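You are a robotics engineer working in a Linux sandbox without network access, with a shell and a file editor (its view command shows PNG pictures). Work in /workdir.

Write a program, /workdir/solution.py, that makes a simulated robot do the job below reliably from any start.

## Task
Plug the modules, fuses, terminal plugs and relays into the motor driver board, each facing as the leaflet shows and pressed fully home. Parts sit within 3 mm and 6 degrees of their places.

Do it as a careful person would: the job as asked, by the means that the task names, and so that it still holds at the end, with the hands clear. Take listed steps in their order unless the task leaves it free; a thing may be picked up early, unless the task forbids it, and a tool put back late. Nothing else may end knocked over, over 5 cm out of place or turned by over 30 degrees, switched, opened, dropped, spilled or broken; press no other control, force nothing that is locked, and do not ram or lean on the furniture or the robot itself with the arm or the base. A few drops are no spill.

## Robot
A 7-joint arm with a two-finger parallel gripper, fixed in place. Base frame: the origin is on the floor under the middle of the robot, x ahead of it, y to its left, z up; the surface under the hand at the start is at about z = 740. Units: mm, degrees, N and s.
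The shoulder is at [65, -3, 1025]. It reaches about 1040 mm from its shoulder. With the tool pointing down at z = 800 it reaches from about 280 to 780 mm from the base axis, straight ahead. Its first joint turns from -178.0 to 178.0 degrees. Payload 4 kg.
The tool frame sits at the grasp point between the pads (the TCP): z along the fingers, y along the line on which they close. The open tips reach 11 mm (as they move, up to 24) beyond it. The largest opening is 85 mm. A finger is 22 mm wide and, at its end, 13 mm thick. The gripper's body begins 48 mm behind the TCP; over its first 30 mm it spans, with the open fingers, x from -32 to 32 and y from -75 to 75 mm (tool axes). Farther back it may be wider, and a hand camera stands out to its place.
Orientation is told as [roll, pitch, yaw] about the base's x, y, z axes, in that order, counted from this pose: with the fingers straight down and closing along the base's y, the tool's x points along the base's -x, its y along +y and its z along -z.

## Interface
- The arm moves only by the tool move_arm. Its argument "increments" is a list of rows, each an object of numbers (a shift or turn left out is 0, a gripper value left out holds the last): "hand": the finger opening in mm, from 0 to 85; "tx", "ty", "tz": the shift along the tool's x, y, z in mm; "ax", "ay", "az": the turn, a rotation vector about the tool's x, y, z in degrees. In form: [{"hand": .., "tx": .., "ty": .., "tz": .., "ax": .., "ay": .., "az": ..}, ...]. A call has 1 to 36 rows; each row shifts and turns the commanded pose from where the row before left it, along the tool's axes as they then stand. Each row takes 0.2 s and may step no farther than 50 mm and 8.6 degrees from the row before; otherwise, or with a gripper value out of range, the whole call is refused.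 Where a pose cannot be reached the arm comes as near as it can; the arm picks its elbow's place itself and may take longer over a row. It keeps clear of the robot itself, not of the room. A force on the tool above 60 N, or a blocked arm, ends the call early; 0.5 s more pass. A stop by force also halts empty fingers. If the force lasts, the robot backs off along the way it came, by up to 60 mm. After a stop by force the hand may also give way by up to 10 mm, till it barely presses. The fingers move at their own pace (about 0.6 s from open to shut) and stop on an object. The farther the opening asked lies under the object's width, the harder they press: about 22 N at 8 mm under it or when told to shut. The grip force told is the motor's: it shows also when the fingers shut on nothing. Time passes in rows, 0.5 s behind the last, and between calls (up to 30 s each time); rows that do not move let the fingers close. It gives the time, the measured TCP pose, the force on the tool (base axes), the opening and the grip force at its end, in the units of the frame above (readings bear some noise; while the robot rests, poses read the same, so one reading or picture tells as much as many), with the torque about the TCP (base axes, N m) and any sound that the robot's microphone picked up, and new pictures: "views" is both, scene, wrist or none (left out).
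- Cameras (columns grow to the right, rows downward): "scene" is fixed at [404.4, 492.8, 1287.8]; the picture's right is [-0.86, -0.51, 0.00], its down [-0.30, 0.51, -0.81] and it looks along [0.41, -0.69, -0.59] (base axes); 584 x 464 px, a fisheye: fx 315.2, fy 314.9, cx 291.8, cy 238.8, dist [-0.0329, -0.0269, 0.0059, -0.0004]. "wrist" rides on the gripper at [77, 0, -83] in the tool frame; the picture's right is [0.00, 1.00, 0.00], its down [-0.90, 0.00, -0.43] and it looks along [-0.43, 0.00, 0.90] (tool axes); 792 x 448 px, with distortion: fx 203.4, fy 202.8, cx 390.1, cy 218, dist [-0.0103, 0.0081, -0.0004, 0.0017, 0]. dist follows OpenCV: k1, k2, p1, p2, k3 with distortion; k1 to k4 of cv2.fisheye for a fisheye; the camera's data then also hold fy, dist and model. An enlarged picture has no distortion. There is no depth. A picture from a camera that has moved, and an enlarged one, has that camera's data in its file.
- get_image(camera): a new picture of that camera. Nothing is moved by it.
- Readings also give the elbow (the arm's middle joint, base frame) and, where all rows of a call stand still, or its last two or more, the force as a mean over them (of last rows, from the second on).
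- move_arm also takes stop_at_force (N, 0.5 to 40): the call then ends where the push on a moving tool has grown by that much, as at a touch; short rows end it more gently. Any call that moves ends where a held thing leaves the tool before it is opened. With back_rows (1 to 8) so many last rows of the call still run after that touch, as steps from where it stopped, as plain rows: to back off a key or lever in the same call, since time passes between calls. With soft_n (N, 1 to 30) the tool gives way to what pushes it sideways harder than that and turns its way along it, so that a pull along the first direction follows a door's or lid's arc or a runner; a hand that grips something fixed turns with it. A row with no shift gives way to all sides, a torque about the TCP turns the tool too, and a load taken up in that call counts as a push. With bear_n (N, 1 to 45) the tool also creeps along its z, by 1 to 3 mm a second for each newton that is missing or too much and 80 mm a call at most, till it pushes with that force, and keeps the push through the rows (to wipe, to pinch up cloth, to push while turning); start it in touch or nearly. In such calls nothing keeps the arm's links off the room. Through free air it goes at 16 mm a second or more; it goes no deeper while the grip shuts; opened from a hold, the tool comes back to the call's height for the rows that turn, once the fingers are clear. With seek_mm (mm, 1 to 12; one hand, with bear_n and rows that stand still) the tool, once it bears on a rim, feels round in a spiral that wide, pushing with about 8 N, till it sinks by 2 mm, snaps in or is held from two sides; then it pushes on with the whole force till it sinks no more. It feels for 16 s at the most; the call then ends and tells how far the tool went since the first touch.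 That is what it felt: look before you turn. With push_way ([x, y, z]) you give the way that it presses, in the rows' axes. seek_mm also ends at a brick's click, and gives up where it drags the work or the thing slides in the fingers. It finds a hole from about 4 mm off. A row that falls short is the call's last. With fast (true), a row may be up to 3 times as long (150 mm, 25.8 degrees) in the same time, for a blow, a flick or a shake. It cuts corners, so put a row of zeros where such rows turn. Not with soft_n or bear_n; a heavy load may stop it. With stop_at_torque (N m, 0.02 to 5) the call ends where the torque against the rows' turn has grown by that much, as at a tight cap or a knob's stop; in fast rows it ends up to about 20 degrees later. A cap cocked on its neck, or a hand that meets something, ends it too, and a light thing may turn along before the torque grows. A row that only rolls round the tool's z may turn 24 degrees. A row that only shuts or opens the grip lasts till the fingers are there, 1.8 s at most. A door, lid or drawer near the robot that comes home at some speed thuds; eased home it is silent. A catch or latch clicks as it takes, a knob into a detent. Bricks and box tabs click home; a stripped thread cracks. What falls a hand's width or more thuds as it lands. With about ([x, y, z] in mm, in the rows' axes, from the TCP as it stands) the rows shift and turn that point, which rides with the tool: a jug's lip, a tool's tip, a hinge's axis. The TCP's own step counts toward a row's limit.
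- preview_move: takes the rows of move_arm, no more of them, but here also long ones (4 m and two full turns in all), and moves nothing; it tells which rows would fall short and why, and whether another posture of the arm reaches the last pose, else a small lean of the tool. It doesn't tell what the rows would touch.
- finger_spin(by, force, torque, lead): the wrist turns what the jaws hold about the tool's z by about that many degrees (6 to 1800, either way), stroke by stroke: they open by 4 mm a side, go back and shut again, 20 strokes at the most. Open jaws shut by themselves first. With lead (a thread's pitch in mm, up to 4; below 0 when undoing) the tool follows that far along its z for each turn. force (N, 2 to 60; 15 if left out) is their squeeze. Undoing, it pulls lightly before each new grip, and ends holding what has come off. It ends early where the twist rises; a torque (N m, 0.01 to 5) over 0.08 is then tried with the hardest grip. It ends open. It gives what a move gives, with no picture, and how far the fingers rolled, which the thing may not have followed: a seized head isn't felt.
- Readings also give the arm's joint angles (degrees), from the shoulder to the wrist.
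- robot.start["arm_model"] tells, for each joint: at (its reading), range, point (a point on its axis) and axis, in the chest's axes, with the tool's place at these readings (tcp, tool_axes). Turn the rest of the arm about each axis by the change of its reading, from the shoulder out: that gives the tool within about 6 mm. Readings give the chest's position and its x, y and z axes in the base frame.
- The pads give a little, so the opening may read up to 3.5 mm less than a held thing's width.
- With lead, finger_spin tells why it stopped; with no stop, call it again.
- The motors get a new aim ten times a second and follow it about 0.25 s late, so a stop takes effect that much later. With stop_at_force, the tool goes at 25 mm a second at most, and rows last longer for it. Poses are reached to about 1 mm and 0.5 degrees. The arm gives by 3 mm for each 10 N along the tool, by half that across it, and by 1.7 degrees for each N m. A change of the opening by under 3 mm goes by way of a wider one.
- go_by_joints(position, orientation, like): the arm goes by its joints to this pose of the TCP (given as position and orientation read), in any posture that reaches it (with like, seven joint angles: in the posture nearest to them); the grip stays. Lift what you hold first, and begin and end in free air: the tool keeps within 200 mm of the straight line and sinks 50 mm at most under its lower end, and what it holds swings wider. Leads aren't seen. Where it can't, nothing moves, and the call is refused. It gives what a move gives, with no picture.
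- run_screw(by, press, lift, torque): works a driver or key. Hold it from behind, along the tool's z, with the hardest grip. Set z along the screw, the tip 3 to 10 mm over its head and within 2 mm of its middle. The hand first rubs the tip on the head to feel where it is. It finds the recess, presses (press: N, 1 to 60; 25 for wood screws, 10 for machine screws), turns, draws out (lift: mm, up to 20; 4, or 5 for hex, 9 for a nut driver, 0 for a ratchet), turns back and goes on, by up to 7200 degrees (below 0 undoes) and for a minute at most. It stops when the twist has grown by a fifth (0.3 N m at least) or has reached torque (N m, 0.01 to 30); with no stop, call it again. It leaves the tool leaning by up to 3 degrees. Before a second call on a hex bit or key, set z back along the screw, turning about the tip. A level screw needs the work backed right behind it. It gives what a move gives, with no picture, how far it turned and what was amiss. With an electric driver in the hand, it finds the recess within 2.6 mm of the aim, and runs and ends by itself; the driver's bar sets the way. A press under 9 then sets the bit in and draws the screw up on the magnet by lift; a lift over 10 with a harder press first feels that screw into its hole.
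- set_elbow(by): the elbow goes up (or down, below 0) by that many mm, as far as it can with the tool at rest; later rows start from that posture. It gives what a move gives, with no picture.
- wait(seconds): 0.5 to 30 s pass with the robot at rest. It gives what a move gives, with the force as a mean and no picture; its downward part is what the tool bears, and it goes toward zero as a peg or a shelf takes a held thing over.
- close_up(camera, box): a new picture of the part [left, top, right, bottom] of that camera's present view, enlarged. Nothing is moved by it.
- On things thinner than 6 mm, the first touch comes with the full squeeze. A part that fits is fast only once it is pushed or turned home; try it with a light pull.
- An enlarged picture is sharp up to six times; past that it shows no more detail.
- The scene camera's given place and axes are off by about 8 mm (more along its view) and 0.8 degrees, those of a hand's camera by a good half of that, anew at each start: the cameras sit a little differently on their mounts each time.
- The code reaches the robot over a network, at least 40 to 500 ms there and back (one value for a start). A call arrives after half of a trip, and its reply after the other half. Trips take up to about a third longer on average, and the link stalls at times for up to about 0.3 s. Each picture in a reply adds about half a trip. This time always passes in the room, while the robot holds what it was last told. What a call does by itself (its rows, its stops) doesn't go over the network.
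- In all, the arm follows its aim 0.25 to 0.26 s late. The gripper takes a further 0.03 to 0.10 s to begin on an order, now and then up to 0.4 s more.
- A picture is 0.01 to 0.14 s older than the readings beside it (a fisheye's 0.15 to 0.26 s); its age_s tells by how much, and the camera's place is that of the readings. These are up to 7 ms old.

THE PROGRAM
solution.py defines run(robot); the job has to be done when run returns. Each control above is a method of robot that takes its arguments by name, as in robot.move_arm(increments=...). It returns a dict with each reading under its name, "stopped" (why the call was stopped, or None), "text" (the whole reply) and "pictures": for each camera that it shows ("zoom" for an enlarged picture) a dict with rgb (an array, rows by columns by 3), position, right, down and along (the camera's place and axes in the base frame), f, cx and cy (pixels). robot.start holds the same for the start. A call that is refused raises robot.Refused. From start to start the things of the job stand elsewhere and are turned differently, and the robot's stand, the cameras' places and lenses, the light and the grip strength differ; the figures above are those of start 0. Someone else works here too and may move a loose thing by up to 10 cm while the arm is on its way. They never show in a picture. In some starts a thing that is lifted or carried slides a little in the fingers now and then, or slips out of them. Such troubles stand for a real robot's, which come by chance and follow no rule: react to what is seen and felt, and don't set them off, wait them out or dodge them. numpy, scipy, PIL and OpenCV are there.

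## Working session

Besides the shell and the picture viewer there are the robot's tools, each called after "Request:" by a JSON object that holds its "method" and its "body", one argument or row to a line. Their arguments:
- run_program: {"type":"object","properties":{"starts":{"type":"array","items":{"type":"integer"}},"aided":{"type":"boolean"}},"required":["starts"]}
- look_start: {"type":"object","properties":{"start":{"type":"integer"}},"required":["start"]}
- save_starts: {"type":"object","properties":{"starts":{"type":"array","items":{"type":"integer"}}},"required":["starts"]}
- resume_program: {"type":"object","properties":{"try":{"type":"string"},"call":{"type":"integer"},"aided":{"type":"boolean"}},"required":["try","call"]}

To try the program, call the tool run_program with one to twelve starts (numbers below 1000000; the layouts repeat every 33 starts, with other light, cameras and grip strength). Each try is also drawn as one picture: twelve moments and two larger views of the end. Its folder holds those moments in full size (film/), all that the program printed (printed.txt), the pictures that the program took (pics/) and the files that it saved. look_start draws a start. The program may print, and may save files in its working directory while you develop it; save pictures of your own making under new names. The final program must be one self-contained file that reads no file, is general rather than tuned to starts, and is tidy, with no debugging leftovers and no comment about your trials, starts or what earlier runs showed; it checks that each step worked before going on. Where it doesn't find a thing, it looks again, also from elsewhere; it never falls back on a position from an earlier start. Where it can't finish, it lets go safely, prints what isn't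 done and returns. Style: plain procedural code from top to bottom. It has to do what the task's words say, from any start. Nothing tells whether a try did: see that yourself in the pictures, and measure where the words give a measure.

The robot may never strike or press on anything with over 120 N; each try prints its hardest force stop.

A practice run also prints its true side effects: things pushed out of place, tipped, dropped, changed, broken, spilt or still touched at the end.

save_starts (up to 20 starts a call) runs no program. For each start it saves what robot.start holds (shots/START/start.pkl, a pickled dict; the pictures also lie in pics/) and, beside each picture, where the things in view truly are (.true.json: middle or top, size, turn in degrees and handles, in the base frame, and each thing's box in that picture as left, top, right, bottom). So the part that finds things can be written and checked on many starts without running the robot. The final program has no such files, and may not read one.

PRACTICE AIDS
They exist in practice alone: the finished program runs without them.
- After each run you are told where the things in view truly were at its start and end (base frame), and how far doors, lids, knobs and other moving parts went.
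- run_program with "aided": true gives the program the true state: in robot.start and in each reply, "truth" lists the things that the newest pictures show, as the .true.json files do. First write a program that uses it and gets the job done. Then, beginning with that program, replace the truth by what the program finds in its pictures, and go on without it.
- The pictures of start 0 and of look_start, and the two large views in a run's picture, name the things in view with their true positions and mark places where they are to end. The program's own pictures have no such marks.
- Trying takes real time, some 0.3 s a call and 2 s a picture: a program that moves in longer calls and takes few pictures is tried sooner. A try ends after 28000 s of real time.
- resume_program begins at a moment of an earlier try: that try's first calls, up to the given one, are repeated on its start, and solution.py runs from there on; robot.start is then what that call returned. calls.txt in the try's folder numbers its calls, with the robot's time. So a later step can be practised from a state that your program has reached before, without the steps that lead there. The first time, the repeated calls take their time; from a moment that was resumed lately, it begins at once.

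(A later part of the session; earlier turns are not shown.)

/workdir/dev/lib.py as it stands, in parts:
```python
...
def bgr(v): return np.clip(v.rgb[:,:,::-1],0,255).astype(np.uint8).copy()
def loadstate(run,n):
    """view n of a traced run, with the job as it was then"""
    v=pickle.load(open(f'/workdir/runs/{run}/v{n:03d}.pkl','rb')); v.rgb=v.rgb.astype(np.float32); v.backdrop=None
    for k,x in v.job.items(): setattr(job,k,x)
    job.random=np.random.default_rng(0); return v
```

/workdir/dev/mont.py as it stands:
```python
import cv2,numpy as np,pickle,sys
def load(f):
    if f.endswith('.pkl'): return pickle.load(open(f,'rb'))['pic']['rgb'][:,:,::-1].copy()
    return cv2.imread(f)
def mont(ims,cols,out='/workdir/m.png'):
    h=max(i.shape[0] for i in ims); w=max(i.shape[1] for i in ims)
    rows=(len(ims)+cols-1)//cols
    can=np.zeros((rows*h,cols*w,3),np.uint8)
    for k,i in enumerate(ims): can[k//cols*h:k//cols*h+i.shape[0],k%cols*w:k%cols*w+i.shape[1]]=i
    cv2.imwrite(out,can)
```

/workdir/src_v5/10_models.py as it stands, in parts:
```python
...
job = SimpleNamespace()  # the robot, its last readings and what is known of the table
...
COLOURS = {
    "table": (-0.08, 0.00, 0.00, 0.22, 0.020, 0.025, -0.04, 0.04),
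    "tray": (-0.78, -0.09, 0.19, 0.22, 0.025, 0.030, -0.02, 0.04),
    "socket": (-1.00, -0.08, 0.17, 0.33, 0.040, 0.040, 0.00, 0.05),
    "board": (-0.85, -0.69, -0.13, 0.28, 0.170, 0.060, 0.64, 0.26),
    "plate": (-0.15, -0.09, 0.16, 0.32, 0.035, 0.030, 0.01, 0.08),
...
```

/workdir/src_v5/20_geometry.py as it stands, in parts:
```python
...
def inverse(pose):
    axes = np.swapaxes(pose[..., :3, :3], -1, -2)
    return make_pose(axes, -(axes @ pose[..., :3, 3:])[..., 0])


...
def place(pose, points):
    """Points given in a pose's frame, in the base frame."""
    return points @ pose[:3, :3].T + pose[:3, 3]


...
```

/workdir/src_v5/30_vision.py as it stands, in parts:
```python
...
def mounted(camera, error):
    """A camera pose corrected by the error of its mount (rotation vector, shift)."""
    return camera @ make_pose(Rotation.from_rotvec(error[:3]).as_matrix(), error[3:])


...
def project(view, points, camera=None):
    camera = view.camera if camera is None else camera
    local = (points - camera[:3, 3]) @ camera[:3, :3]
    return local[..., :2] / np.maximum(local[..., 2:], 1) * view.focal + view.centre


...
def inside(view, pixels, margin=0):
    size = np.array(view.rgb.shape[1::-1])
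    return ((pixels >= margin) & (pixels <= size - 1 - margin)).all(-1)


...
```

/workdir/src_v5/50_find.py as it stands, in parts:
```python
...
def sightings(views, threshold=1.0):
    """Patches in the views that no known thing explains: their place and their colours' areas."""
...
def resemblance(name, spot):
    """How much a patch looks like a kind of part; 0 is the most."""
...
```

```bash
cd /workdir; grep -h 'RESULT\|press_home\|push_in' runs/030*/log.txt | cut -c9-200 | sed 's/  */ /g'; grep -v search_pose runs/030_start17/log.txt | awk '/=== MOTOR 3/{f=1} /=== 12 V/{f=0} f' | cut -c1-190
```

```text
 push_in -> True snap True off [0.2 0.1 1.9] | 7.9:3 7.2:6 6.0:8 5.1:12 1.9:9
 RESULT snapped wide plug [0.5 0.2 0.1] tilt 3 yaw -1.0 [757.0, 778.0] F [-1.3, -0.8, 9.0] T [0.0, 0.02, 0.0]
 RESULT let go wide plug [0.5 0.2 0.1] tilt 3 yaw -1.0 [757.0, 778.0] F [-0.1, -0.2, -0.6] T [0.01, 0.01, 0.0]
 press_home -> True wide plug snap False | 0.5:6 -0.3:11 -0.5:18 -0.6:24 -0.7:29
 RESULT pressed wide plug [ 0.5 0.2 -0.9] tilt 0 yaw 0.0 [756.0, 777.0] F [0.2, 0.2, -0.4] T [0.01, 0.01, 0.02]
 push_in -> False snap False off [0.6 0.3 6.7] | 7.0:4 6.9:8 6.9:11 6.8:12 6.7:17
 push_in -> True snap True off [-0.1 -0.2 -0.8] | 6.9:-0 5.5:2 4.8:5 3.8:7 2.7:9 -0.8:9
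 RESULT snapped wide plug [0.4 0.2 0.1] tilt 2 yaw 1.0 [756.0, 777.0] F [-1.6, 0.2, 9.8] T [0.02, 0.13, -0.04]
 RESULT pushed on wide plug [ 0.4 0.2 -0.9] tilt 0 yaw 1.0 [756.0, 776.0] F [-4.0, -3.5, 26.2] T [-0.07, 0.29, 0.01]
 RESULT let go wide plug [0.4 0.2 0.1] tilt 0 yaw 1.0 [756.0, 777.0] F [-0.2, 0.4, 0.2] T [-0.01, -0.01, -0.01]
 press_home -> True wide plug snap False | -0.2:7 -0.2:14 -0.3:20 -0.4:25 -0.5:33
 RESULT pressed wide plug [ 0.4 0.2 -0.9] tilt 0 yaw 1.0 [756.0, 777.0] F [-0.5, 0.3, -0.7] T [0.01, 0.02, -0.03]
 push_in -> True snap True off [-0.5 -0. 0.5] | 7.2:3 5.8:4 4.8:7 4.0:9 0.5:8
 RESULT snapped narrow plug [0.2 0.2 0.1] tilt 3 yaw 2.0 [757.0, 777.0] F [-1.9, -1.3, 7.9] T [0.0, 0.02, -0.02]
 RESULT let go narrow plug [0.2 0.2 0.1] tilt 3 yaw 2.0 [756.0, 777.0] F [-0.1, 0.1, 0.1] T [0.0, 0.04, -0.03]
 press_home -> True narrow plug snap False | -0.1:7 -0.7:14 -0.8:19 -1.0:25 -1.1:33
 RESULT pressed narrow plug [ 0.2 0.2 -0.9] tilt 0 yaw 2.0 [756.0, 776.0] F [0.0, -0.1, -0.1] T [-0.02, 0.01, -0.02]
 push_in -> True snap True off [-0.3 -0. 0.6] | 6.8:4 6.3:6 6.2:9 5.9:11 4.4:13 3.9:15 0.6:14
 RESULT snapped relay [0.4 0.1 0.2] tilt 1 yaw 0.0 [759.0, 801.0] F [0.2, -0.8, 12.8] T [-0.03, 0.03, 0.01]
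 RESULT pushed on relay [0.4 0.1 0.2] tilt 0 yaw -1.0 [759.0, 801.0] F [-7.7, -4.8, 25.9] T [-0.07, 0.14, 0.05]
 RESULT let go relay [0.4 0.1 0.2] tilt 0 yaw -1.0 [759.0, 801.0] F [-0.2, 0.0, -0.5] T [0.0, 0.0, 0.02]
 press_home -> True relay snap False | -0.3:6 -0.4:9 -0.4:15 -0.4:20 -0.4:25 -0.4:29
 RESULT pressed relay [0.4 0.1 0.2] tilt 0 yaw 0.0 [759.0, 801.0] F [0.3, -1.4, -0.1] T [0.01, 0.01, -0.01]
 push_in -> True snap True off [-0.1 -0. -0. ] | 6.9:3 6.0:4 5.8:9 5.6:12 5.1:12 3.7:14 -0.0:14
 RESULT snapped relay [0.3 0.1 0.2] tilt 0 yaw 0.0 [759.0, 801.0] F [-1.4, -0.4, 13.6] T [-0.07, 0.08, -0.02]
 RESULT let go relay [0.3 0.1 0.2] tilt 0 yaw 0.0 [759.0, 801.0] F [-0.5, 0.4, 0.9] T [0.04, -0.02, -0.02]
 press_home -> True relay snap False | -0.2:5 -0.3:11 -0.3:14 -0.3:20 -0.3:24 -0.3:28 -0.4:34
 RESULT pressed relay [0.3 0.1 0.2] tilt 0 yaw 0.0 [759.0, 801.0] F [-0.1, -0.3, -0.1] T [-0.03, 0.01, -0.01]
 push_in -> True snap True off [ 0.9 -0.4 1. ] | 7.8:0 6.5:5 6.1:8 4.9:9 4.1:11 1.0:11
 RESULT snapped wide plug [0.5 0.1 0.2] tilt 3 yaw 1.0 [756.0, 778.0] F [-0.1, -0.8, 10.9] T [-0.06, -0.03, -0.01]
 RESULT let go wide plug [0.5 0.1 0.2] tilt 3 yaw 1.0 [757.0, 778.0] F [0.0, -0.2, 0.2] T [0.01, -0.02, -0.01]
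 press_home -> True wide plug snap False | 0.4:6 -0.2:11 -0.4:19 -0.5:26 -0.6:32
 RESULT pressed wide plug [0.5 0.1 0.2] tilt 0 yaw 1.0 [756.0, 777.0] F [-0.1, 0.6, -0.1] T [0.02, -0.05, -0.03]
 push_in -> True snap True off [ 0.3 -0.6 0.4] | 7.4:1 7.0:4 6.3:6 4.5:9 1.7:9 0.4:10
 RESULT snapped wide plug [0.5 0.1 0.2] tilt 2 yaw -1.0 [756.0, 777.0] F [-0.2, -2.9, 11.2] T [-0.05, 0.04, 0.0]
 RESULT pushed on wide plug [ 0.5 0.1 -0.8] tilt 1 yaw -1.0 [756.0, 777.0] F [-4.2, -1.2, 27.4] T [-0.04, 0.09, -0.02]
 RESULT let go wide plug [0.5 0.1 0.2] tilt 0 yaw -1.0 [757.0, 777.0] F [-1.0, 0.0, -0.6] T [0.02, -0.01, 0.0]
 press_home -> True wide plug snap False | -0.2:7 -0.2:14 -0.4:21 -0.5:28
 RESULT pressed wide plug [ 0.5 0.1 -0.8] tilt 0 yaw -1.0 [756.0, 777.0] F [0.5, 0.3, 0.3] T [0.01, -0.01, 0.01]
 push_in -> True snap True off [-0.5 -0.5 -0.2] | 6.6:2 5.8:5 5.4:7 3.9:9 1.5:8 -0.2:12
 RESULT snapped wide plug [0.5 0.1 0.2] tilt 4 yaw 1.0 [756.0, 777.0] F [-2.6, 0.8, 12.1] T [0.05, 0.08, -0.03]
 RESULT let go wide plug [0.5 0.1 0.2] tilt 3 yaw 1.0 [756.0, 777.0] F [-0.2, -0.1, 0.8] T [-0.01, -0.02, 0.03]
 press_home -> True wide plug snap False | 0.0:7 -0.1:14 -0.2:22 -0.5:28
 RESULT pressed wide plug [ 0.5 0.1 -0.8] tilt 0 yaw 1.0 [756.0, 776.0] F [0.5, -0.2, -0.6] T [0.01, -0.01, -0.03]
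 push_in -> True snap True off [-0.1 0.2 0.7] | 6.4:4 5.9:5 4.8:7 2.4:6 0.7:8
 RESULT snapped narrow plug [0.4 0.1 0.2] tilt 5 yaw 0.0 [756.0, 777.0] F [-2.1, -0.9, 8.5] T [-0.02, 0.05, 0.01]
 RESULT pushed on narrow plug [ 0.4 0.1 -0.8] tilt 4 yaw 0.0 [756.0, 777.0] F [-6.2, 2.3, 26.5] T [0.01, 0.16, -0.02]
 RESULT let go narrow plug [0.4 0.1 0.2] tilt 2 yaw 0.0 [756.0, 777.0] F [0.5, 0.3, -0.4] T [0.03, -0.02, 0.0]
 press_home -> True narrow plug snap False | -0.3:6 -0.6:12 -0.5:20 -0.7:28
 RESULT pressed narrow plug [ 0.4 0.1 -0.8] tilt 0 yaw 0.0 [756.0, 777.0] F [-0.4, -0.5, -0.4] T [0.02, 0.01, -0.02]
 push_in -> True snap True off [-0.4 -0.1 -0.2] | 6.9:2 5.8:4 5.7:6 5.1:9 4.8:13 3.4:12 2.9:17 -0.2:15
 RESULT snapped relay [0.4 0. 0.3] tilt 0 yaw 1.0 [759.0, 801.0] F [-0.9, 0.2, 14.6] T [0.02, 0.17, 0.01]
 RESULT let go relay [0.4 0. 0.3] tilt 0 yaw 1.0 [759.0, 801.0] F [0.8, 0.2, 0.4] T [-0.02, -0.02, 0.01]
 press_home -> True relay snap False | 0.1:4 -0.0:10 -0.0:15 -0.0:21 -0.0:26 -0.1:32
 RESULT pressed relay [0.4 0. 0.3] tilt 0 yaw 1.0 [759.0, 801.0] F [0.2, 0.9, 0.1] T [-0.02, -0.02, -0.03]
 push_in -> True snap True off [ 0.4 -0.3 -1. ] | 5.8:2 4.8:2 4.3:6 4.1:9 3.0:11 2.3:15 -1.0:12
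 RESULT snapped relay [0.4 0. 0.3] tilt 1 yaw 0.0 [759.0, 801.0] F [-1.0, -0.8, 12.4] T [0.04, 0.06, 0.0]
 RESULT pushed on relay [0.4 0. 0.3] tilt 0 yaw 0.0 [759.0, 801.0] F [-5.1, -1.7, 24.9] T [0.1, 0.3, 0.03]
 RESULT let go relay [0.4 0. 0.3] tilt 0 yaw 0.0 [759.0, 801.0] F [0.7, 0.8, -0.4] T [0.0, -0.02, 0.0]
 press_home -> True relay snap False | -0.1:6 -0.2:12 -0.2:18 -0.2:21 -0.2:27 -0.3:32
 RESULT pressed relay [0.4 0. 0.3] tilt 0 yaw 0.0 [759.0, 801.0] F [0.3, -0.3, -0.4] T [0.01, 0.02, -0.04]
 366.7  fill === MOTOR 3
 366.7   plan_grip -> #3 wide plug [840.2 314.1 750.3] tilt 0 yaw -162 cost 11.2  w14 o18 lean 60/60 tried 0
 375.0    shift_seen -> None v45 agree 0.00
 375.0   pick SETBACK it isn't where it was 
 375.0   get_free 
 382.6   inspect -> NOTHING at [840. 314. 750.]
 382.6   search_for ('wide plug', array([840.15, 314.11, 750.32]))
 392.8     inspect -> FOUND wide plug [914.2 296.6 746.9] tilt 88 yaw 161 lead 174 TRUE d[ 0.2 -0.4 -0.1] tilt -2 yaw +1
 392.8    follow_up -> missing {}
 392.8   plan_grip -> #4 NONE wide plug [914.2 296.6 746.9] tilt 88 yaw 161
 392.8   plan_push -> #5 wide plug [914.2 296.6 746.9] tilt 88 yaw 161 cost 12.7 PUSH [ 0. -1.  0.] L7 lean 41 up [ 0.07 -0.65 -0.75]
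 429.7   edge_to -> err [ 0.3 -0.4  0.7] Fz 0.2
 431.1   pushed -> length 6.6 expect [914.21 289.97 747.12] yaw -180
 441.7   inspect -> FOUND wide plug [915.2 292.2 747.1] tilt 90 yaw 170 lead 234 TRUE d[-0.8  0.2  0.1] tilt -0 yaw +0
 441.7   plan_grip -> #6 NONE wide plug [915.2 292.2 747.1] tilt 90 yaw 170
 441.7   plan_push -> #7 NONE wide plug [915.2 292.2 747.1] tilt 90 yaw 170
 441.7  fill -> FAILED
```

```bash
cd /workdir; awk '$0~/ 6[78][0-9]\.| 72[4-8]\.| 77[2-5]\./' runs/029_start8/calls.txt | cut -c1-250 | head -30; cat > dev/t22.py <<'E'
from lib import *
ims=[]
for n in (65,67,69,71,73):
    v=loadstate('029_start8',n); ims.append(cv2.resize((255*(bgr(v)/255.)**.6).astype(np.uint8),None,fx=.6,fy=.6))
cv2.imwrite('/workdir/m.png',np.vstack([np.hstack(ims[:3]),np.hstack(ims[3:]+[0*ims[0]])]))
print(place(inverse(job.board),np.array([[593.8,288.8,746.2],[595.2,299.1,746],[600.2,318.7,746.2]])))
E
python3 dev/t22.py
```

```text
310 672.2 s move_arm
311 673.4 s move_arm
312 675.6 s move_arm
313 677.2 s move_arm
314 678.4 s move_arm
315 679.6 s move_arm
316 681.7 s move_arm
317 683.1 s move_arm
318 685.1 s move_arm
319 685.6 s preview_move
320 687.1 s move_arm
321 687.4 s close_up
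322 688.0 s preview_move
330 724.5 s move_arm
331 727.3 s move_arm
332 728.7 s move_arm
347 772.7 s move_arm
348 774.5 s move_arm
349 775.9 s move_arm
[[-263.82  -20.92   -7.47]
 [-274.12  -19.52   -7.67]
 [-293.72  -14.52   -7.47]]
```

View /workdir/m.png

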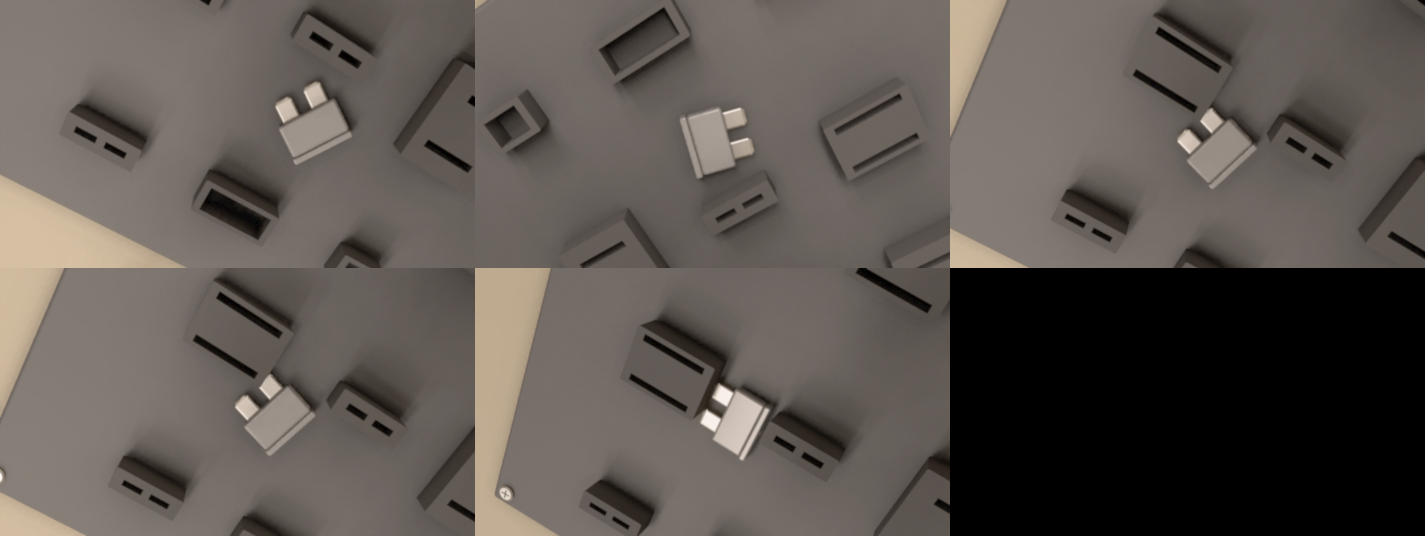

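```bash
cd /workdir; grep -v search_pose runs/029_start6/log.txt | awk '$1<600' | cut -c1-120 | grep -v JOINTS; cat > dev/t23.py <<'E'
from lib import *
vs=[loadstate('029_start6',n) for n in range(1,8)]
loadstate('029_start6',15)
for v in vs: v.camera=mounted(v.told,job.mount_error)
P=np.array([588,423,749.])
job.loose=[]
for s in sightings(vs):
    if np.linalg.norm(s.point-P)<70: print(s.point,len(s.points),s.share,{list(COLOURS)[k]:round(a) for k,a in s.areas.items() if a>3},resemblance('narrow plug',s))
ims=[]
for v in vs:
    q=project(v,P)
    if inside(v,q): ims.append(cv2.resize(cv2.getRectSubPix(bgr(v),(120,120),tuple(map(float,q))),None,fx=3,fy=3))
v=loadstate('029_start12',36); v2=loadstate('029_start12',37)
for v in (v,v2): ims.append(cv2.resize(bgr(v),(636,360)))
cv2.imwrite('/workdir/m.png',np.hstack(ims))
P=np.array([683,-34,749.])
for v in (loadstate('029_start12',36),v2):
    for s in sightings([v],.5): print(s.point,{list(COLOURS)[k]:round(a) for k,a in s.areas.items() if a>3},resemblance('relay',s))
E
python3 dev/t23.py
```

```text
   0.0   survey ()
  59.6   calibrate -> [0.99 1.   1.   1.   1.   1.  ] board [565.24 125.01 753.56]
  79.6   calibrate -> [0.99 1.   1.   1.   1.   1.  ] board [565.23 125.01 753.67]
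  79.6  set_up -> table 740.07 leaflet [762.91  99.75 739.96]
  89.5   inspect -> FOUND wide plug [ 303.9 -114.8  750.2] tilt 0 yaw 32 lead 208 TRUE d[-0.1  0.2  0.2] tilt +0 yaw -0
 103.3   inspect -> FOUND brown fuse [404.6 -19.8 742.2] tilt 87 yaw -36 lead 157 TRUE d[0.6 0.2 0.2] tilt -0 yaw -0
 119.5   inspect -> FOUND relay [368.7  87.5 761. ] tilt 0 yaw 4 lead 448 TRUE d[-0.3 -0.5 -0. ] tilt +0 yaw +0
 132.1   inspect -> FOUND relay [382.2 160.7 761. ] tilt 0 yaw 134 lead 357 TRUE d[ 0.2 -0.3  0. ] tilt +0 yaw +1
 145.6   inspect -> FOUND wide plug [392.4 228.6 750.2] tilt 0 yaw 79 lead 153 TRUE d[ 0.4 -0.4  0.2] tilt +0 yaw -0
 158.1   inspect -> FOUND red fuse [434.8 326.8 742.2] tilt 87 yaw 21 lead 309 TRUE d[-0.2 -0.2  0.2] tilt -0 yaw -0
 168.6   inspect -> FOUND stepper driver [517.9 420.3 755.3] tilt 0 yaw -168 lead 240 TRUE d[-0.1  0.3  0.3] tilt +0 yaw
 179.4   inspect -> FOUND relay [489.9 481.4 765. ] tilt 0 yaw 43 lead 816 TRUE d[-0.1  0.4 -0. ] tilt +0 yaw +0
 194.9   inspect -> FOUND wide plug [588.4 422.6 743.7] tilt 90 yaw 142 lead 251 TRUE d[196.4 193.6  -6.3] tilt +90 yaw 
 220.2   inspect -> FOUND grey fuse [595.8 466.5 746.2] tilt 87 yaw -147 lead 203 TRUE d[-0.2  0.5  0.2] tilt -0 yaw +0
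 237.4   inspect -> FOUND stepper driver [382.8 427.7 751.3] tilt 0 yaw 155 lead 239 TRUE d[-0.2 -0.3  0.3] tilt +0 yaw 
 250.6   inspect -> FOUND processor module [768.  394.2 747. ] tilt 0 yaw 85 lead 273 TRUE d[-0.   0.2 -0. ] tilt +0 yaw
 273.2   inspect -> FOUND stepper driver [690.1  27.1 747.3] tilt 103 yaw 104 lead 281 TRUE d[0.1 0.1 0.3] tilt -1 yaw -
 284.4   inspect -> FOUND display module [ 554.4 -240.9  748.2] tilt 1 yaw -82 lead 665 TRUE d[ 0.4  0.1 -0.8] tilt +1 y
 306.8   inspect -> FOUND wide plug [ 640.3 -276.   750.2] tilt 0 yaw 63 lead 200 TRUE d[0.3 0.  0.2] tilt +0 yaw -1
 306.8  follow_up -> missing {'narrow plug': 1}
 306.8  search_for ('narrow plug',)
 306.8   survey ()
 354.3    inspect -> FOUND wide plug [392.2 228.8 750.1] tilt 0 yaw 79 lead 176 TRUE d[ 0.2 -0.2  0.1] tilt +0 yaw +0
 371.8    inspect -> FOUND wide plug [588.5 422.7 744. ] tilt 90 yaw 118 lead 184 TRUE d[196.5 193.7  -6. ] tilt +90 yaw
 387.4    inspect -> FOUND wide plug [ 304.  -114.5  750.1] tilt 0 yaw 32 lead 207 TRUE d[0.  0.5 0.1] tilt +0 yaw +0
 404.2    inspect -> FOUND wide plug [ 640.2 -276.   750.2] tilt 0 yaw 64 lead 157 TRUE d[ 0.2 -0.   0.2] tilt +0 yaw -0
 404.2   follow_up -> missing {'narrow plug': 1}
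 404.2   survey ()
 451.8    inspect -> FOUND wide plug [392.3 228.9 750.2] tilt 0 yaw 79 lead 185 TRUE d[ 0.3 -0.1  0.2] tilt +0 yaw -0
 468.0    inspect -> FOUND wide plug [588.7 422.8 743.9] tilt 90 yaw 115 lead 243 TRUE d[196.7 193.8  -6.1] tilt +90 yaw
 486.0    inspect -> FOUND wide plug [ 303.9 -114.7  750.1] tilt 0 yaw 32 lead 263 TRUE d[-0.1  0.3  0.1] tilt +0 yaw -0
 501.6    inspect -> FOUND wide plug [ 640.2 -275.9  750.2] tilt 0 yaw 64 lead 165 TRUE d[0.2 0.1 0.2] tilt +0 yaw -0
 521.6    inspect -> NOTHING at [519. 270. 749.]
 553.9    inspect -> NOTHING at [391. 150. 749.]
 562.3    inspect -> NOTHING at [527. 415. 749.]
 571.1    inspect -> NOTHING at [505. 470. 749.]
 590.4    inspect -> NOTHING at [565. 270. 749.]
 590.4   follow_up -> missing {'narrow plug': 1}
 590.4   survey ()
[518.94 422.57 749.07] 4 1.0 {'black': 63, 'grey': 6, 'purple': 418} -5.205898946488993
[587.41 423.16 749.07] 4 1.0 {'green': 256} -0.16467706134939517
[596.23 465.52 749.07] 2 1.0 {'white': 47, 'grey': 264} -3.1179499062782403
[709.2   -3.23 749.16] {'black': 5, 'orange': 511, 'brown': 434} -0.4282843302530759
[714.44   4.88 749.16] {'black': 202, 'white': 9, 'orange': 1013, 'brown': 277, 'grey': 138} -0.24692525686484365
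[ 697.02 -122.02  749.16] {'black': 50, 'white': 4, 'brown': 13, 'grey': 20, 'purple': 114} -4.938439782538454
```

View /workdir/m.png

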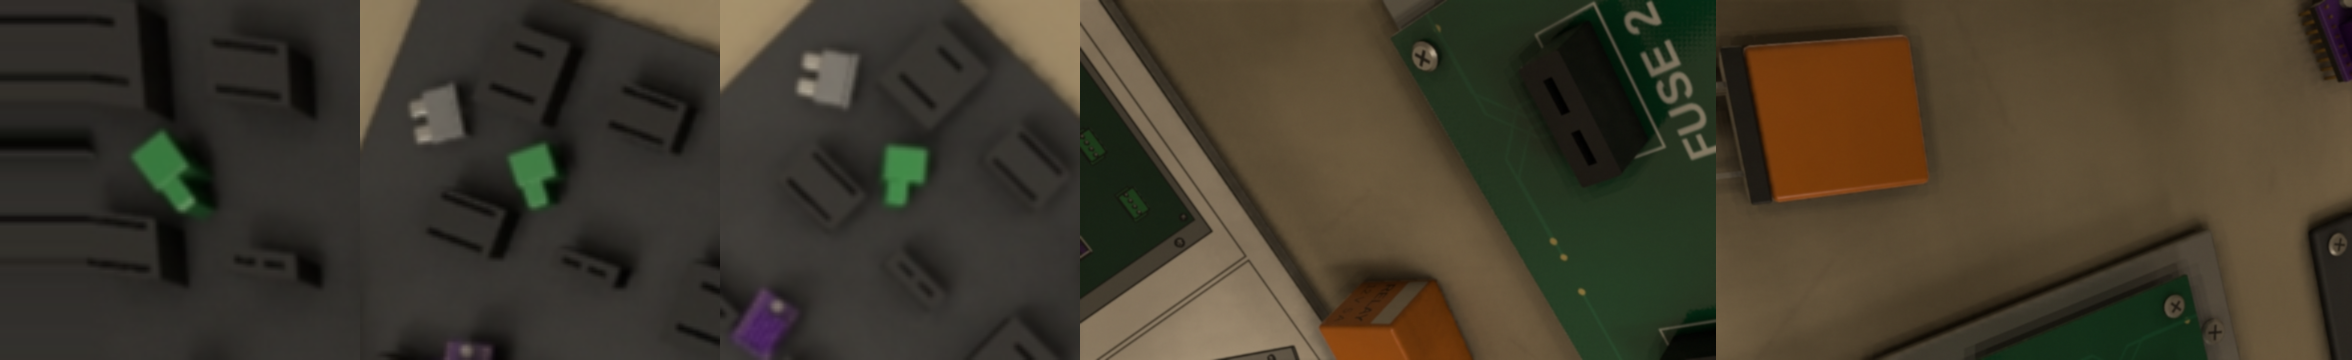

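```bash
cd /workdir; sed -n 140,500p src/30_vision.py
```

```text
    """What a kind of part shows to each of many directions: sample points, colours and area."""
    kind, count, samples = KINDS[name], 500, 200
    heights = 1 - (2 * np.arange(count) + 1) / count
    angles = np.arange(count) * np.pi * (3 - np.sqrt(5))
    directions = np.c_[np.c_[np.cos(angles), np.sin(angles)] * np.sqrt(1 - heights ** 2)[:, None],
                       heights]
    lattice = (np.arange(700)[:, None] * np.array([0.7548777, 0.5698403]) + 0.5) % 1
    hull = corners(kind.boxes).reshape(-1, 3)
    points, colours, areas = [], [], []
    for direction in directions:
        across = unit(np.eye(3)[0] - direction[0] * direction)
        plane = np.array([across, np.cross(direction, across)])
        low, span = (hull @ plane.T).min(0), np.ptp(hull @ plane.T, axis=0)
        origins = (low + lattice * span) @ plane + 100 * direction
        distance, piece, _ = cast(kind.boxes, origins, np.tile(-direction, (len(origins), 1)))
        hits = np.flatnonzero(piece >= 0)
        areas.append(span.prod() * len(hits) / len(origins))
        hits = np.resize(hits, samples)
        points.append(origins[hits] - distance[hits, None] * direction)
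        colours.append(kind.colours[piece[hits]])
    return directions, np.array(points, np.float32), np.array(colours), np.array(areas)


def rough_scorer(name, views, point, slack=0.0):
    """A function that scores many poses of a part by the colours within `slack` mm of their own."""
    kind = KINDS[name]
    directions, points, colours, areas = silhouettes(name)
    shades, layers = np.unique(colours, return_inverse=True)
    layers = layers.reshape(colours.shape)
    body = edge_points(kind.grips, 9)[0]
    prepared = []
    for view in views:
        scale = pixels_per_mm(view, point)
        shrink = max(1, int(scale / 2.2))
        maps = evidence(view, shades, 0.8 * scale, shrink)
        kernel = np.ones((2 * int(round(slack * scale / shrink)) + 1,) * 2, np.uint8)
        stack = np.array([np.pad(cv2.GaussianBlur(cv2.dilate(maps[shade], kernel), (0, 0),
                                                  (0.45 + slack / 2) * scale / shrink), 1)
                          for shade in shades])
        lens = np.diag([view.focal / shrink, view.focal / shrink, 1])
        lens[:2, 2] = (view.centre + 0.5) / shrink + 1
        prepared.append((view.camera[:3, 3], lens @ inverse(view.camera)[:3], stack))

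    def score(poses):
        middles = poses[:, :3, :3] @ kind.middle + poses[:, :3, 3]
        total = np.zeros(len(poses))
        for eye, projection, stack in prepared:
            side = (np.einsum("pji,pj->pi", poses[:, :3, :3], eye - middles) @ directions.T).argmax(1)
            matrix = (projection @ poses).astype(np.float32)
            image = matrix[:, :, :3] @ np.swapaxes(points[side], 1, 2) + matrix[:, :, 3:]
            columns = np.clip(image[:, 0] / image[:, 2], 0, stack.shape[2] - 1).astype(int)
            rows = np.clip(image[:, 1] / image[:, 2], 0, stack.shape[1] - 1).astype(int)
            total += stack[layers[side], rows, columns].mean(1) * areas[side]
        lowest = np.minimum((poses[:, 2, :3] @ kind.hull.T).min(1) + poses[:, 2, 3] - job.table,
                            above_ground(place_many(poses, body)).min(1))
        return total / len(views) + 40 * np.minimum(lowest + 1.5, 0)

    return score


def climb(score, poses, pivot, stages, freedom=np.eye(6)):
    """Improve poses by random steps; a stage is (poses kept, rounds, turn, shift).

    The columns of `freedom` are the twists that the steps are made of.
    """
    values = score(poses)
    for keep, rounds, angle, shift in stages:
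        order = np.argsort(-values)[:keep]
        poses, values = poses[order], values[order]
        rows, tries = np.arange(len(poses)), 8
        for _ in range(rounds):
            steps = job.random.normal(size=(len(poses) * tries, 6))
            steps *= np.repeat([np.radians(angle), shift], 3)
            steps *= job.random.uniform(0.2, 1, (len(steps), 1))
            trials = twisted(np.repeat(poses, tries, axis=0), pivot, steps @ freedom.T)
            scores = score(trials)
            best = rows * tries + scores.reshape(-1, tries).argmax(1)
            better = scores[best] > values
            poses[better], values[better] = trials[best[better]], scores[best[better]]
    order = np.argsort(-values)
    return poses[order], values[order]


def edge_points(boxes, spacing):
    """Points along the longer edges of boxes, with each one's box and the direction of its edge."""
    points, owners, directions = [], [], []
    for owner, (low, high) in enumerate(boxes):
        for axis in np.flatnonzero(high - low > 1.5):
            length = high[axis] - low[axis] - 1
            count = max(1, int(length / spacing))
            values = [[a, b] if b - a > 0.1 else [b] for a, b in zip(low, high)]
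            values[axis] = low[axis] + 0.5 + length * (np.arange(count) + 0.5) / count
            for point in itertools.product(*values):
                points.append(point)
                owners.append(owner)
                directions.append(np.eye(3)[axis])
    return np.array(points), np.array(owners), np.array(directions)


@lru_cache(maxsize=None)
def part_edges(name):
    kind = KINDS[name]
    sharp = np.flatnonzero(np.isfinite(kind.radii))
    points, owners, along = edge_points(kind.boxes[sharp], 1.4 if name == "relay" else 1.0)
    return points, sharp[owners], along


def image_normals(view, points, along):
    """The pixels of edge points, and the normals of the edges in the picture."""
    pixels = project(view, points)
    tangents = unit(project(view, points + 0.1 * along) - pixels)
    return pixels, np.c_[tangents[:, 1], -tangents[:, 0]]


def profiles(image, pixels, normals, reach):
    """The image's values on short lines across edges."""
    steps = np.arange(-reach, reach + 1)[None, :, None]
    total = 0
    for aside in (-1.5, 0, 1.5):
        starts = pixels + aside * np.c_[-normals[:, 1], normals[:, 0]]
        grid = (starts[:, None] + steps * normals[:, None]).astype(np.float32)
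        total = total + cv2.remap(image, grid[..., 0], grid[..., 1], cv2.INTER_LINEAR,
                                  borderMode=cv2.BORDER_REPLICATE)
    return total / 3


def best_peaks(signal, merit):
    """For each row, the peak of `signal` with most merit: its offset from the middle, and that merit."""
    peaks = (signal[:, 1:-1] >= signal[:, :-2]) & (signal[:, 1:-1] >= signal[:, 2:])
    merit = peaks * merit[:, 1:-1]
    rows, index = np.arange(len(signal)), merit.argmax(1) + 1
    before, at, after = signal[rows, index - 1], signal[rows, index], signal[rows, index + 1]
    fraction = np.clip(0.5 * (before - after) / np.minimum(before - 2 * at + after, -1e-6), -1, 1)
    return index + fraction - (signal.shape[1] - 1) / 2, merit.max(1)


def find_edges(name, pose, view, reach):
    """Match a part's visible edges in a view: their points, normals, pixel offsets and weights."""
    kind = KINDS[name]
    local, owners, along = part_edges(name)
    eye = view.camera[:3, 3]
    origin = place(inverse(pose), eye)
    rays = local - origin
    ranges = np.linalg.norm(rays, axis=1)
    crosswise = np.cross(unit(rays), along)
    seen = (1 - np.minimum(cast(kind.boxes, origin, rays)[0], 1)) * ranges < 0.15
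    seen &= np.linalg.norm(crosswise, axis=1) > 0.25
    seen &= inside(view, project(view, place(pose, local)), reach + 5)
    seen[seen] = ~hidden(view.blockers, eye, place(pose, local[seen]))
    points, owners, crosswise = place(pose, local[seen]), owners[seen], unit(crosswise[seen])
    pixels, normals = image_normals(view, points, along[seen] @ pose[:3, :3].T)
    pieces, faces, colours = [], [], []
    for side in (-1, 1):
        rays = pixel_rays(view, pixels + 1.2 * side * normals) @ pose[:3, :3]
        _, piece, face = cast(kind.boxes, origin, rays)
        behind = lookup(view.backdrop, pixels + 4 * side * normals)
        pieces.append(piece)
        faces.append(face)
        colours.append(np.where(piece >= 0, kind.colours[piece], behind))
    outline = (pieces[0] < 0) != (pieces[1] < 0)
    crease = (faces[0] != faces[1]) & (kind.radii[owners] < 0.3) & (pieces[0] >= 0)
    keep = outline | crease | (colours[0] != colours[1])
    if not keep.any():
        return points[keep], normals[keep], np.zeros(0), np.zeros(0)
    lines = profiles(view.rgb, pixels[keep], normals[keep], reach + 3)
    slope = np.linalg.norm(lines[:, 4:-2] - lines[:, 2:-4], axis=2)
    contrast = np.linalg.norm(np.log((lines[:, 4:-2] + 15) / (lines[:, 2:-4] + 15)), axis=2)
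    tone = tones(lines)
    first, second = (np.where(colour[keep, None] == ANY_COLOUR, 2.5,
                              likeness(tone, colour[keep, None])) for colour in colours)
    first_better = np.clip(first - second, -2, 2)
    step = (first_better[:, :-6] + first_better[:, 1:-5]
            - first_better[:, 5:-1] - first_better[:, 6:])
    nearness = np.exp(-0.5 * (np.arange(-reach, reach + 1) / (0.7 * reach)) ** 2)
    offsets, merit = best_peaks(slope, np.minimum(contrast, 0.4) * nearness / (1 + np.exp(-step / 2)))
    rounded = (kind.radii[owners] * (abs(crosswise).sum(1) - 1) * view.focal / ranges[seen]
               * ((pieces[0] == owners).astype(int) - (pieces[1] == owners)))
    weights = np.clip((merit - 0.02) / 0.1, 0, 1)
    return points[keep], normals[keep], offsets + rounded[keep], weights


def fit_edges(name, pose, views, reaches=NEAR_REACHES, prior=None):
    """Refine a pose on the edges in the views; also gives the share of the edges that agree.

    A prior is a pose and the stiffness (6 x 6) with which the fit is drawn towards it.
    """
    middle = KINDS[name].middle
    anchor, stiffness = prior or (pose, np.diag([10.0] * 3 + [0.05] * 3))
    agreement = 0.0
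    for reach in reaches:
        rows, offsets, weights = [], [], []
        for view in views:
            points, normals, offset, weight = find_edges(name, pose, view, reach)
            local = place(inverse(view.camera), points)
            gradient = np.c_[normals, -(normals * local[:, :2]).sum(1) / local[:, 2]]
            gradient = (gradient * view.focal / local[:, 2:]) @ view.camera[:3, :3].T
            rows.append(np.c_[np.cross(points - place(pose, middle), gradient), gradient])
            offsets.append(offset)
            weights.append(weight)
        rows, offsets, weights = np.vstack(rows), np.concatenate(offsets), np.concatenate(weights)
        if len(rows) < 10:
            return pose, 0.0
        pull, twist = difference(pose, anchor, middle), np.zeros(6)
        for tolerance in np.geomspace(reach / 2, max(0.7, reach / 5), 5):
            trust = 0.2 * weights / (1 + ((offsets - rows @ twist) / tolerance) ** 2)
            twist = np.linalg.solve(rows.T @ (rows * trust[:, None]) + stiffness,
                                    rows.T @ (trust * offsets) + stiffness @ pull)
        pose = twisted(pose, middle, twist)
        agreement = np.mean((abs(offsets - rows @ twist) < 1.2) & (weights > 0.1))
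    return pose, agreement


def fine_scores(name, poses, views, doubt=3.0):
    """For each pose, the colour evidence summed over the area that it shows, and that area.

    A wrong colour counts against a pose up to `doubt`, but not on faces seen at a glance: they mirror.
    """
    kind = KINDS[name]
    scores, areas = np.zeros(len(poses)), np.zeros(len(poses))
    for view in views:
        scale = pixels_per_mm(view, place(poses[0], kind.middle))
        maps = evidence(view, np.unique(kind.colours), 0.6 * scale)
        eye, stride = view.camera[:3, 3], max(1, int(scale * 0.45))
        for index, pose in enumerate(poses):
            outline = project(view, place(pose, corners(kind.boxes).reshape(-1, 3)))
            low, high = (np.clip(bound, 0, np.array(view.rgb.shape[1::-1]) - 1).astype(int)
                         for bound in (outline.min(0), outline.max(0)))
            low -= low % stride
            pixels = np.mgrid[low[0]:high[0] + 1:stride, low[1]:high[1] + 1:stride].reshape(2, -1).T
            rays = pixel_rays(view, pixels)
            own_rays = rays @ pose[:3, :3]
            depth, piece, face = cast(kind.boxes, place(inverse(pose), eye), own_rays)
            cosines = abs(unit(own_rays)[np.arange(len(rays)), face])
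            floors = -doubt * np.clip((cosines - 0.3) / 0.2, 0, 1)
            shown = piece >= 0
            shown[shown] = ~hidden(view.blockers, eye, eye + rays[shown] * depth[shown, None])
            cell = (stride / scale) ** 2 / len(views)
            for colour, values in maps.items():
                mine = shown & (kind.colours[piece] == colour)
                scores[index] += np.maximum(lookup(values, pixels[mine]), floors[mine]).sum() * cell
            areas[index] += shown.sum() * cell
    return scores, areas


def edge_support(name, pose, view):
    """The length of the picture's edges that a pose explains, less a share of those that it misses."""
    points, normals, offsets, weights = find_edges(name, pose, view, 3)
    agree = (abs(offsets) < 1.2) & (weights > 0.1)
    pixels = (project(view, points) + offsets[:, None] * normals)[agree]
    cell = 1.4 * pixels_per_mm(view, pose[:3, 3])
    crowding = np.maximum(1 - np.linalg.norm(pixels[:, None] - pixels, axis=2) / cell, 0).sum(1)
    return 1.4 * ((0.5 + weights[agree] / 2) / crowding).sum() - 0.3 * (~agree).sum()


def distinct(name, poses, count):
    """The first `count` poses that differ from one another."""
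    kind, chosen = KINDS[name], []
    for pose in poses:
        gaps = [apart(twin, other, kind.middle) for twin in twins(name, pose) for other in chosen]
        if all(distance > 4 or angle > 20 for distance, angle in gaps):
            chosen.append(pose)
        if len(chosen) == count:
            break
    return chosen


def dots_shown(pose, views):
    """From 1 if a display's dots are where this pose has them to -1 if they are opposite."""
    contrasts = [0.0]
    for view in views:
        eye = view.camera[:3, 3]
        points = place(pose, np.r_[DIGITS + DOT, DIGITS - DOT, DIGITS, DIGITS + [0, 3.3, 0]])
        pixels = project(view, points)
        seen = (inside(view, pixels, 2) & ~hidden(view.blockers, eye, points)).reshape(4, -1).all(0)
        if seen.any() and unit(eye - pose[:3, 3]) @ pose[:3, 2] > 0.3:
            dot, opposite, bar, gap = lookup(view.rgb, pixels).mean(1).reshape(4, -1)[:, seen].mean(1)
            if bar > 1.15 * gap + 4:
                contrasts.append(np.clip((dot - opposite) / (bar - gap), -1, 1))
    return max(contrasts) + min(contrasts)


def rate_fits(name, fits, views):
    """The (pose, agreement) fits with how well their colours match and their merits, best first."""
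    scores, areas = fine_scores(name, [pose for pose, _ in fits], views)
    rated = []
    for (pose, agreement), score, area in zip(fits, scores, areas):
        merit = score + 0.5 * areas.max() * agreement
        if name == "display module":
            merit += 250 * dots_shown(pose, views)
        rated.append(SimpleNamespace(name=name, pose=pose, agreement=agreement, merit=merit,
                                     match=score / max(area, 1)))
    return sorted(rated, key=lambda fit: -fit.merit)


def half_turned(name, pose):
    """The poses in which a part has about the same outline, but faces the other way."""
    kind = KINDS[name]
    pivots = [kind.middle, kind.grips[0].mean(0)] + [DIGITS.mean(0)] * (name == "display module")
    return [pose @ make_pose(turn("z", 180), 2 * pivot * [1, 1, 0])
            for pivot in np.unique(np.round(pivots, 1) * [1, 1, 0], axis=0)]


def facing_lead(fit, views):
    """How much more merit a fit has than the same part facing the other way."""
    if KINDS[fit.name].symmetric:
        return CLEAR_LEAD
    rivals = [fit_edges(fit.name, pose, views) for pose in half_turned(fit.name, fit.pose)]
    rated = rate_fits(fit.name, [(fit.pose, fit.agreement)] + rivals, views)
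    own = next(other.merit for other in rated if other.pose is fit.pose)
    return own - max(other.merit for other in rated if other.pose is not fit.pose)


def best_fit(name, poses, views):
    """Refine candidate poses and give the best, with its lead over those that differ from it."""
    fits = [fit_edges(name, pose, views) for pose in poses]
    fits += [fit_edges(name, pose, views, FAR_REACHES) for pose, agreement in fits[:3]
             if agreement < 0.6]
    if not KINDS[name].symmetric:
        fits += [fit_edges(name, pose, views)
                 for pose in half_turned(name, rate_fits(name, fits, views)[0].pose)]
    best, *others = rate_fits(name, fits, views)
    rivals = [fit.merit for fit in others if len(distinct(name, [best.pose, fit.pose], 2)) > 1]
    best.lead = best.merit - max(rivals, default=-1e3)
    return best


def settle(fit, views):
    """Lay a fitted part flat on its support, if it nearly is and the views bear that out."""
    kind = KINDS[fit.name]
    down, _ = rests(fit.name)[rest_of(fit.name, fit.pose)]
    pose = levelled(fit.pose, kind.middle, down)
    gap = above_ground(place(pose, edge_points(kind.solid, 2)[0])).min()
    if apart(pose, fit.pose)[1] < 25 and abs(gap) < 2.5:
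        pose = shifted(pose, -gap * UP)
        stiffness = np.diag([1e6, 1e6, 10, 0.05, 0.05, 300])
        pose, agreement = fit_edges(fit.name, pose, views, (7, 5, 3, 3), (pose, stiffness))
        if agreement > 0.85 * fit.agreement:
            fit.pose, fit.agreement = pose, agreement
    return fit


def search_pose(name, views, point, spread, guesses=()):
    """The best pose of a part that lies in any way within about `spread` mm of a point."""
    middle = KINDS[name].middle
    quarter_turns = Rotation.create_group("O").as_matrix()
    level = turn("z", job.random.uniform(0, 360, 2400)) @ np.tile(quarter_turns, (100, 1, 1))
    axes = np.r_[level, Rotation.from_quat(job.random.normal(size=(2400, 4))).as_matrix()]
    points = point + job.random.normal(size=(len(axes), 3)) * spread * np.array([1, 1, 0.6])
    poses, _ = climb(rough_scorer(name, views, point, 1.0), make_pose(axes, points - axes @ middle),
                     middle, [(300, 2, 14, 4), (150, 3, 10, 3)])
    score = rough_scorer(name, views, point)
    poses, _ = climb(score, poses, middle, [(120, 3, 10, 2), (40, 8, 6, 1.2)])
    seeds = np.array(distinct(name, poses, 2))
    flips = make_pose(quarter_turns, middle - quarter_turns @ middle)
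    poses, _ = climb(score, np.r_[poses[:10], (seeds[:, None] @ flips).reshape(-1, 4, 4)], middle,
                     [(58, 6, 6, 2), (30, 10, 4, 0.9), (20, 10, 2, 0.4)])
    return settle(best_fit(name, [*guesses, *distinct(name, poses, 5)], views), views)
```

```bash
cd /workdir; cat dev/errs.py; python3 dev/errs.py 028,029,030; grep -v search_pose runs/029_start7/log.txt | awk '/=== 12 V/{f=1} /=== RELAY 1/{f=0} f' | cut -c1-190; cat dev/q3.py
```

```text
import sys,re,glob,numpy as np
from collections import defaultdict
np.set_printoptions(precision=2,suppress=True)
D=defaultdict(list)
for f in sorted(sum((glob.glob('/workdir/runs/%s*/log.txt'%r) for r in sys.argv[1].split(',')),[])):
    for l in open(f):
        m=re.search(r'(measure_grip ->|FOUND) (\w+ ?\w*?) .*TRUE d\[(.*)\] tilt (\S+) yaw (\S+)',l)
        if m:
            k=(m[1][:5],'fuse' if 'fuse' in l else m[2].split()[0]); e=np.r_[np.array(m[3].split(),float),float(m[4]),float(m[5])]; D[k].append(e)
            if len(sys.argv)>2 and (abs(e[:3]).max()>2 or abs(e[3])>5): print(f.split('/')[-2][4:],re.sub(' +',' ',l.strip())[:175].replace('measure_grip -> ',''))
for k in sorted(D): A=np.array(D[k]); print(k,len(A),'rms',np.sqrt((A[:,:4]**2).mean(0)),'max',abs(A[:,:4]).max(0))
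('FOUND', 'display') 10 rms [0.33 0.37 0.42 0.55] max [0.5 0.6 0.8 1. ]
('FOUND', 'fuse') 45 rms [0.36 0.33 0.37 2.29] max [ 0.9  0.7  1.8 15. ]
('FOUND', 'narrow') 12 rms [0.39 0.39 0.24 0.29] max [0.7 0.8 0.4 1. ]
('FOUND', 'processor') 11 rms [0.34 0.29 0.2  0.3 ] max [0.7 0.5 0.6 1. ]
('FOUND', 'relay') 38 rms [0.32 0.32 0.2  0.  ] max [0.7 0.7 0.8 0. ]
('FOUND', 'stepper') 38 rms [0.35 0.27 0.26 0.54] max [1.  0.5 0.4 1. ]
('FOUND', 'wide') 54 rms [46.32 45.66  1.46 21.26] max [196.7 193.8   6.3  90. ]
('measu', 'display') 20 rms [0.36 0.5  0.38 0.84] max [0.6 1.  1.1 3. ]
('measu', 'fuse') 75 rms [0.69 0.36 0.8  6.14] max [ 3.6  1.1  3.1 41. ]
('measu', 'narrow') 24 rms [0.51 0.45 0.55 3.04] max [0.9 1.4 1.4 6. ]
('measu', 'processor') 16 rms [0.36 0.36 0.52 0.56] max [0.8 0.8 1.2 1. ]
('measu', 'relay') 76 rms [0.4  0.48 0.67 1.56] max [1.1 1.1 2.3 7. ]
('measu', 'stepper') 69 rms [0.43 0.48 0.43 1.17] max [0.9 1.1 1.1 3. ]
('measu', 'wide') 63 rms [0.51 0.45 0.52 2.86] max [1.5 1.2 1.4 9. ]
1171.6  fill === 12 V IN
1171.6   plan_grip -> #18 narrow plug [555.8 133.8 749.7] tilt 111 yaw -4 cost 12.8 ASIDE w10 o19 lean 58/52 tried 0
1180.0    shift_seen -> [-0.25  0.11  0.  ] v117 agree 0.93
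1189.4    edge_to -> err [-0.8 -0.1  0.5] Fz -0.2
1193.8    measure_grip -> narrow plug v118 agree 0.77 match -0.0 lead 76 r[-1. -1.  1.] t[ 0.8  0.1 -0.3] open 10.1 SLID TRUE d[-0.3 -0.   0.2] tilt -2 yaw +0
1207.1    measure_grip -> narrow plug v119 agree 0.79 match 1.4 lead 32 r[-0. -0.  0.] t[0.1 0.1 0.1] open 10.1  TRUE d[0.3 0.7 0.5] tilt -1 yaw -1
1227.0    inspect -> FOUND narrow plug [378.6 232.6 747.4] tilt 89 yaw 159 lead 187 TRUE d[ 0.6 -0.4  0.4] tilt -1 yaw -1
1227.0   put_aside -> narrow plug [374.2 221.3 750.1] tilt 0 yaw 160
1227.0   plan_grip -> #19 narrow plug [378.6 232.6 747.4] tilt 89 yaw 159 cost 6.2  w10 o19 lean 52/37 tried 1
1245.7    shift_seen -> [-0.15  0.34 -0.  ] v122 agree 0.96
1252.6    edge_to -> err [-0.3 -0.5 -0.5] Fz 0.2
1257.1    measure_grip -> narrow plug v123 agree 0.90 match 1.8 lead 93 r[ 1.  4. -1.] t[0.2 0.5 0.1] open 10.2 SLID TRUE d[-0.8  0.3  0.7] tilt +4 yaw +1
1267.3    measure_grip -> narrow plug v124 agree 0.90 match 0.9 lead 37 r[-5.  0. -1.] t[ 0.8 -0.2  0.9] open 10.2 SLID TRUE d[0.8 0.  0.4] tilt -1 yaw +4
1276.3    edge_to -> err [-0.5 -0.2  0. ] Fz -0.7
1282.7    push_in -> True snap True off [ 0.4 -0.4  0.8] | 8.4:4 6.9:5 5.6:8 4.6:10 0.8:8
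1287.7   looks_home -> ok narrow plug v[125] agree 0.66 match 1.4 lead 128 d [-0.1 -0.5  0.3] ang 1.2
from lib import *
# in-hand views: expected (cyan) and what the current measure_grip gives (red)
def remeasure(run,n):
    import lib
    v=loadstate(run,n); p=job.held; paint_backdrop(v,p); g=p.first_grip; lib.view_of=lambda part:v
    f=measure_grip(p); return v,p,g,f
if __name__=='__main__':
  ims=[]
  for a in sys.argv[1:]:
    run,n=a.split(':'); v,p,g,f=remeasure(run,int(n))
    raw=overlay(v,p.name,f.pose,up=2,size=(390,300),col=(0,0,255))
    im=overlay(v,p.name,job.tool@g,up=2); im=overlay(v,p.name,f.pose,up=2,size=(390,300),col=(0,0,255),im=im)
    d=difference(g,p.grip,KINDS[p.name].middle)
    cv2.putText(im,'%s a%.2f r%s'%(a[4:],f.agreement,np.degrees(d[:3]).round()),(2,14),0,.5,(255,255,255),1); ims.append(im)
  while len(ims)%4: ims.append(0*ims[0])
  cv2.imwrite('/workdir/m.png',np.vstack([np.hstack(ims[i:i+4]) for i in range(0,len(ims),4)]))
```

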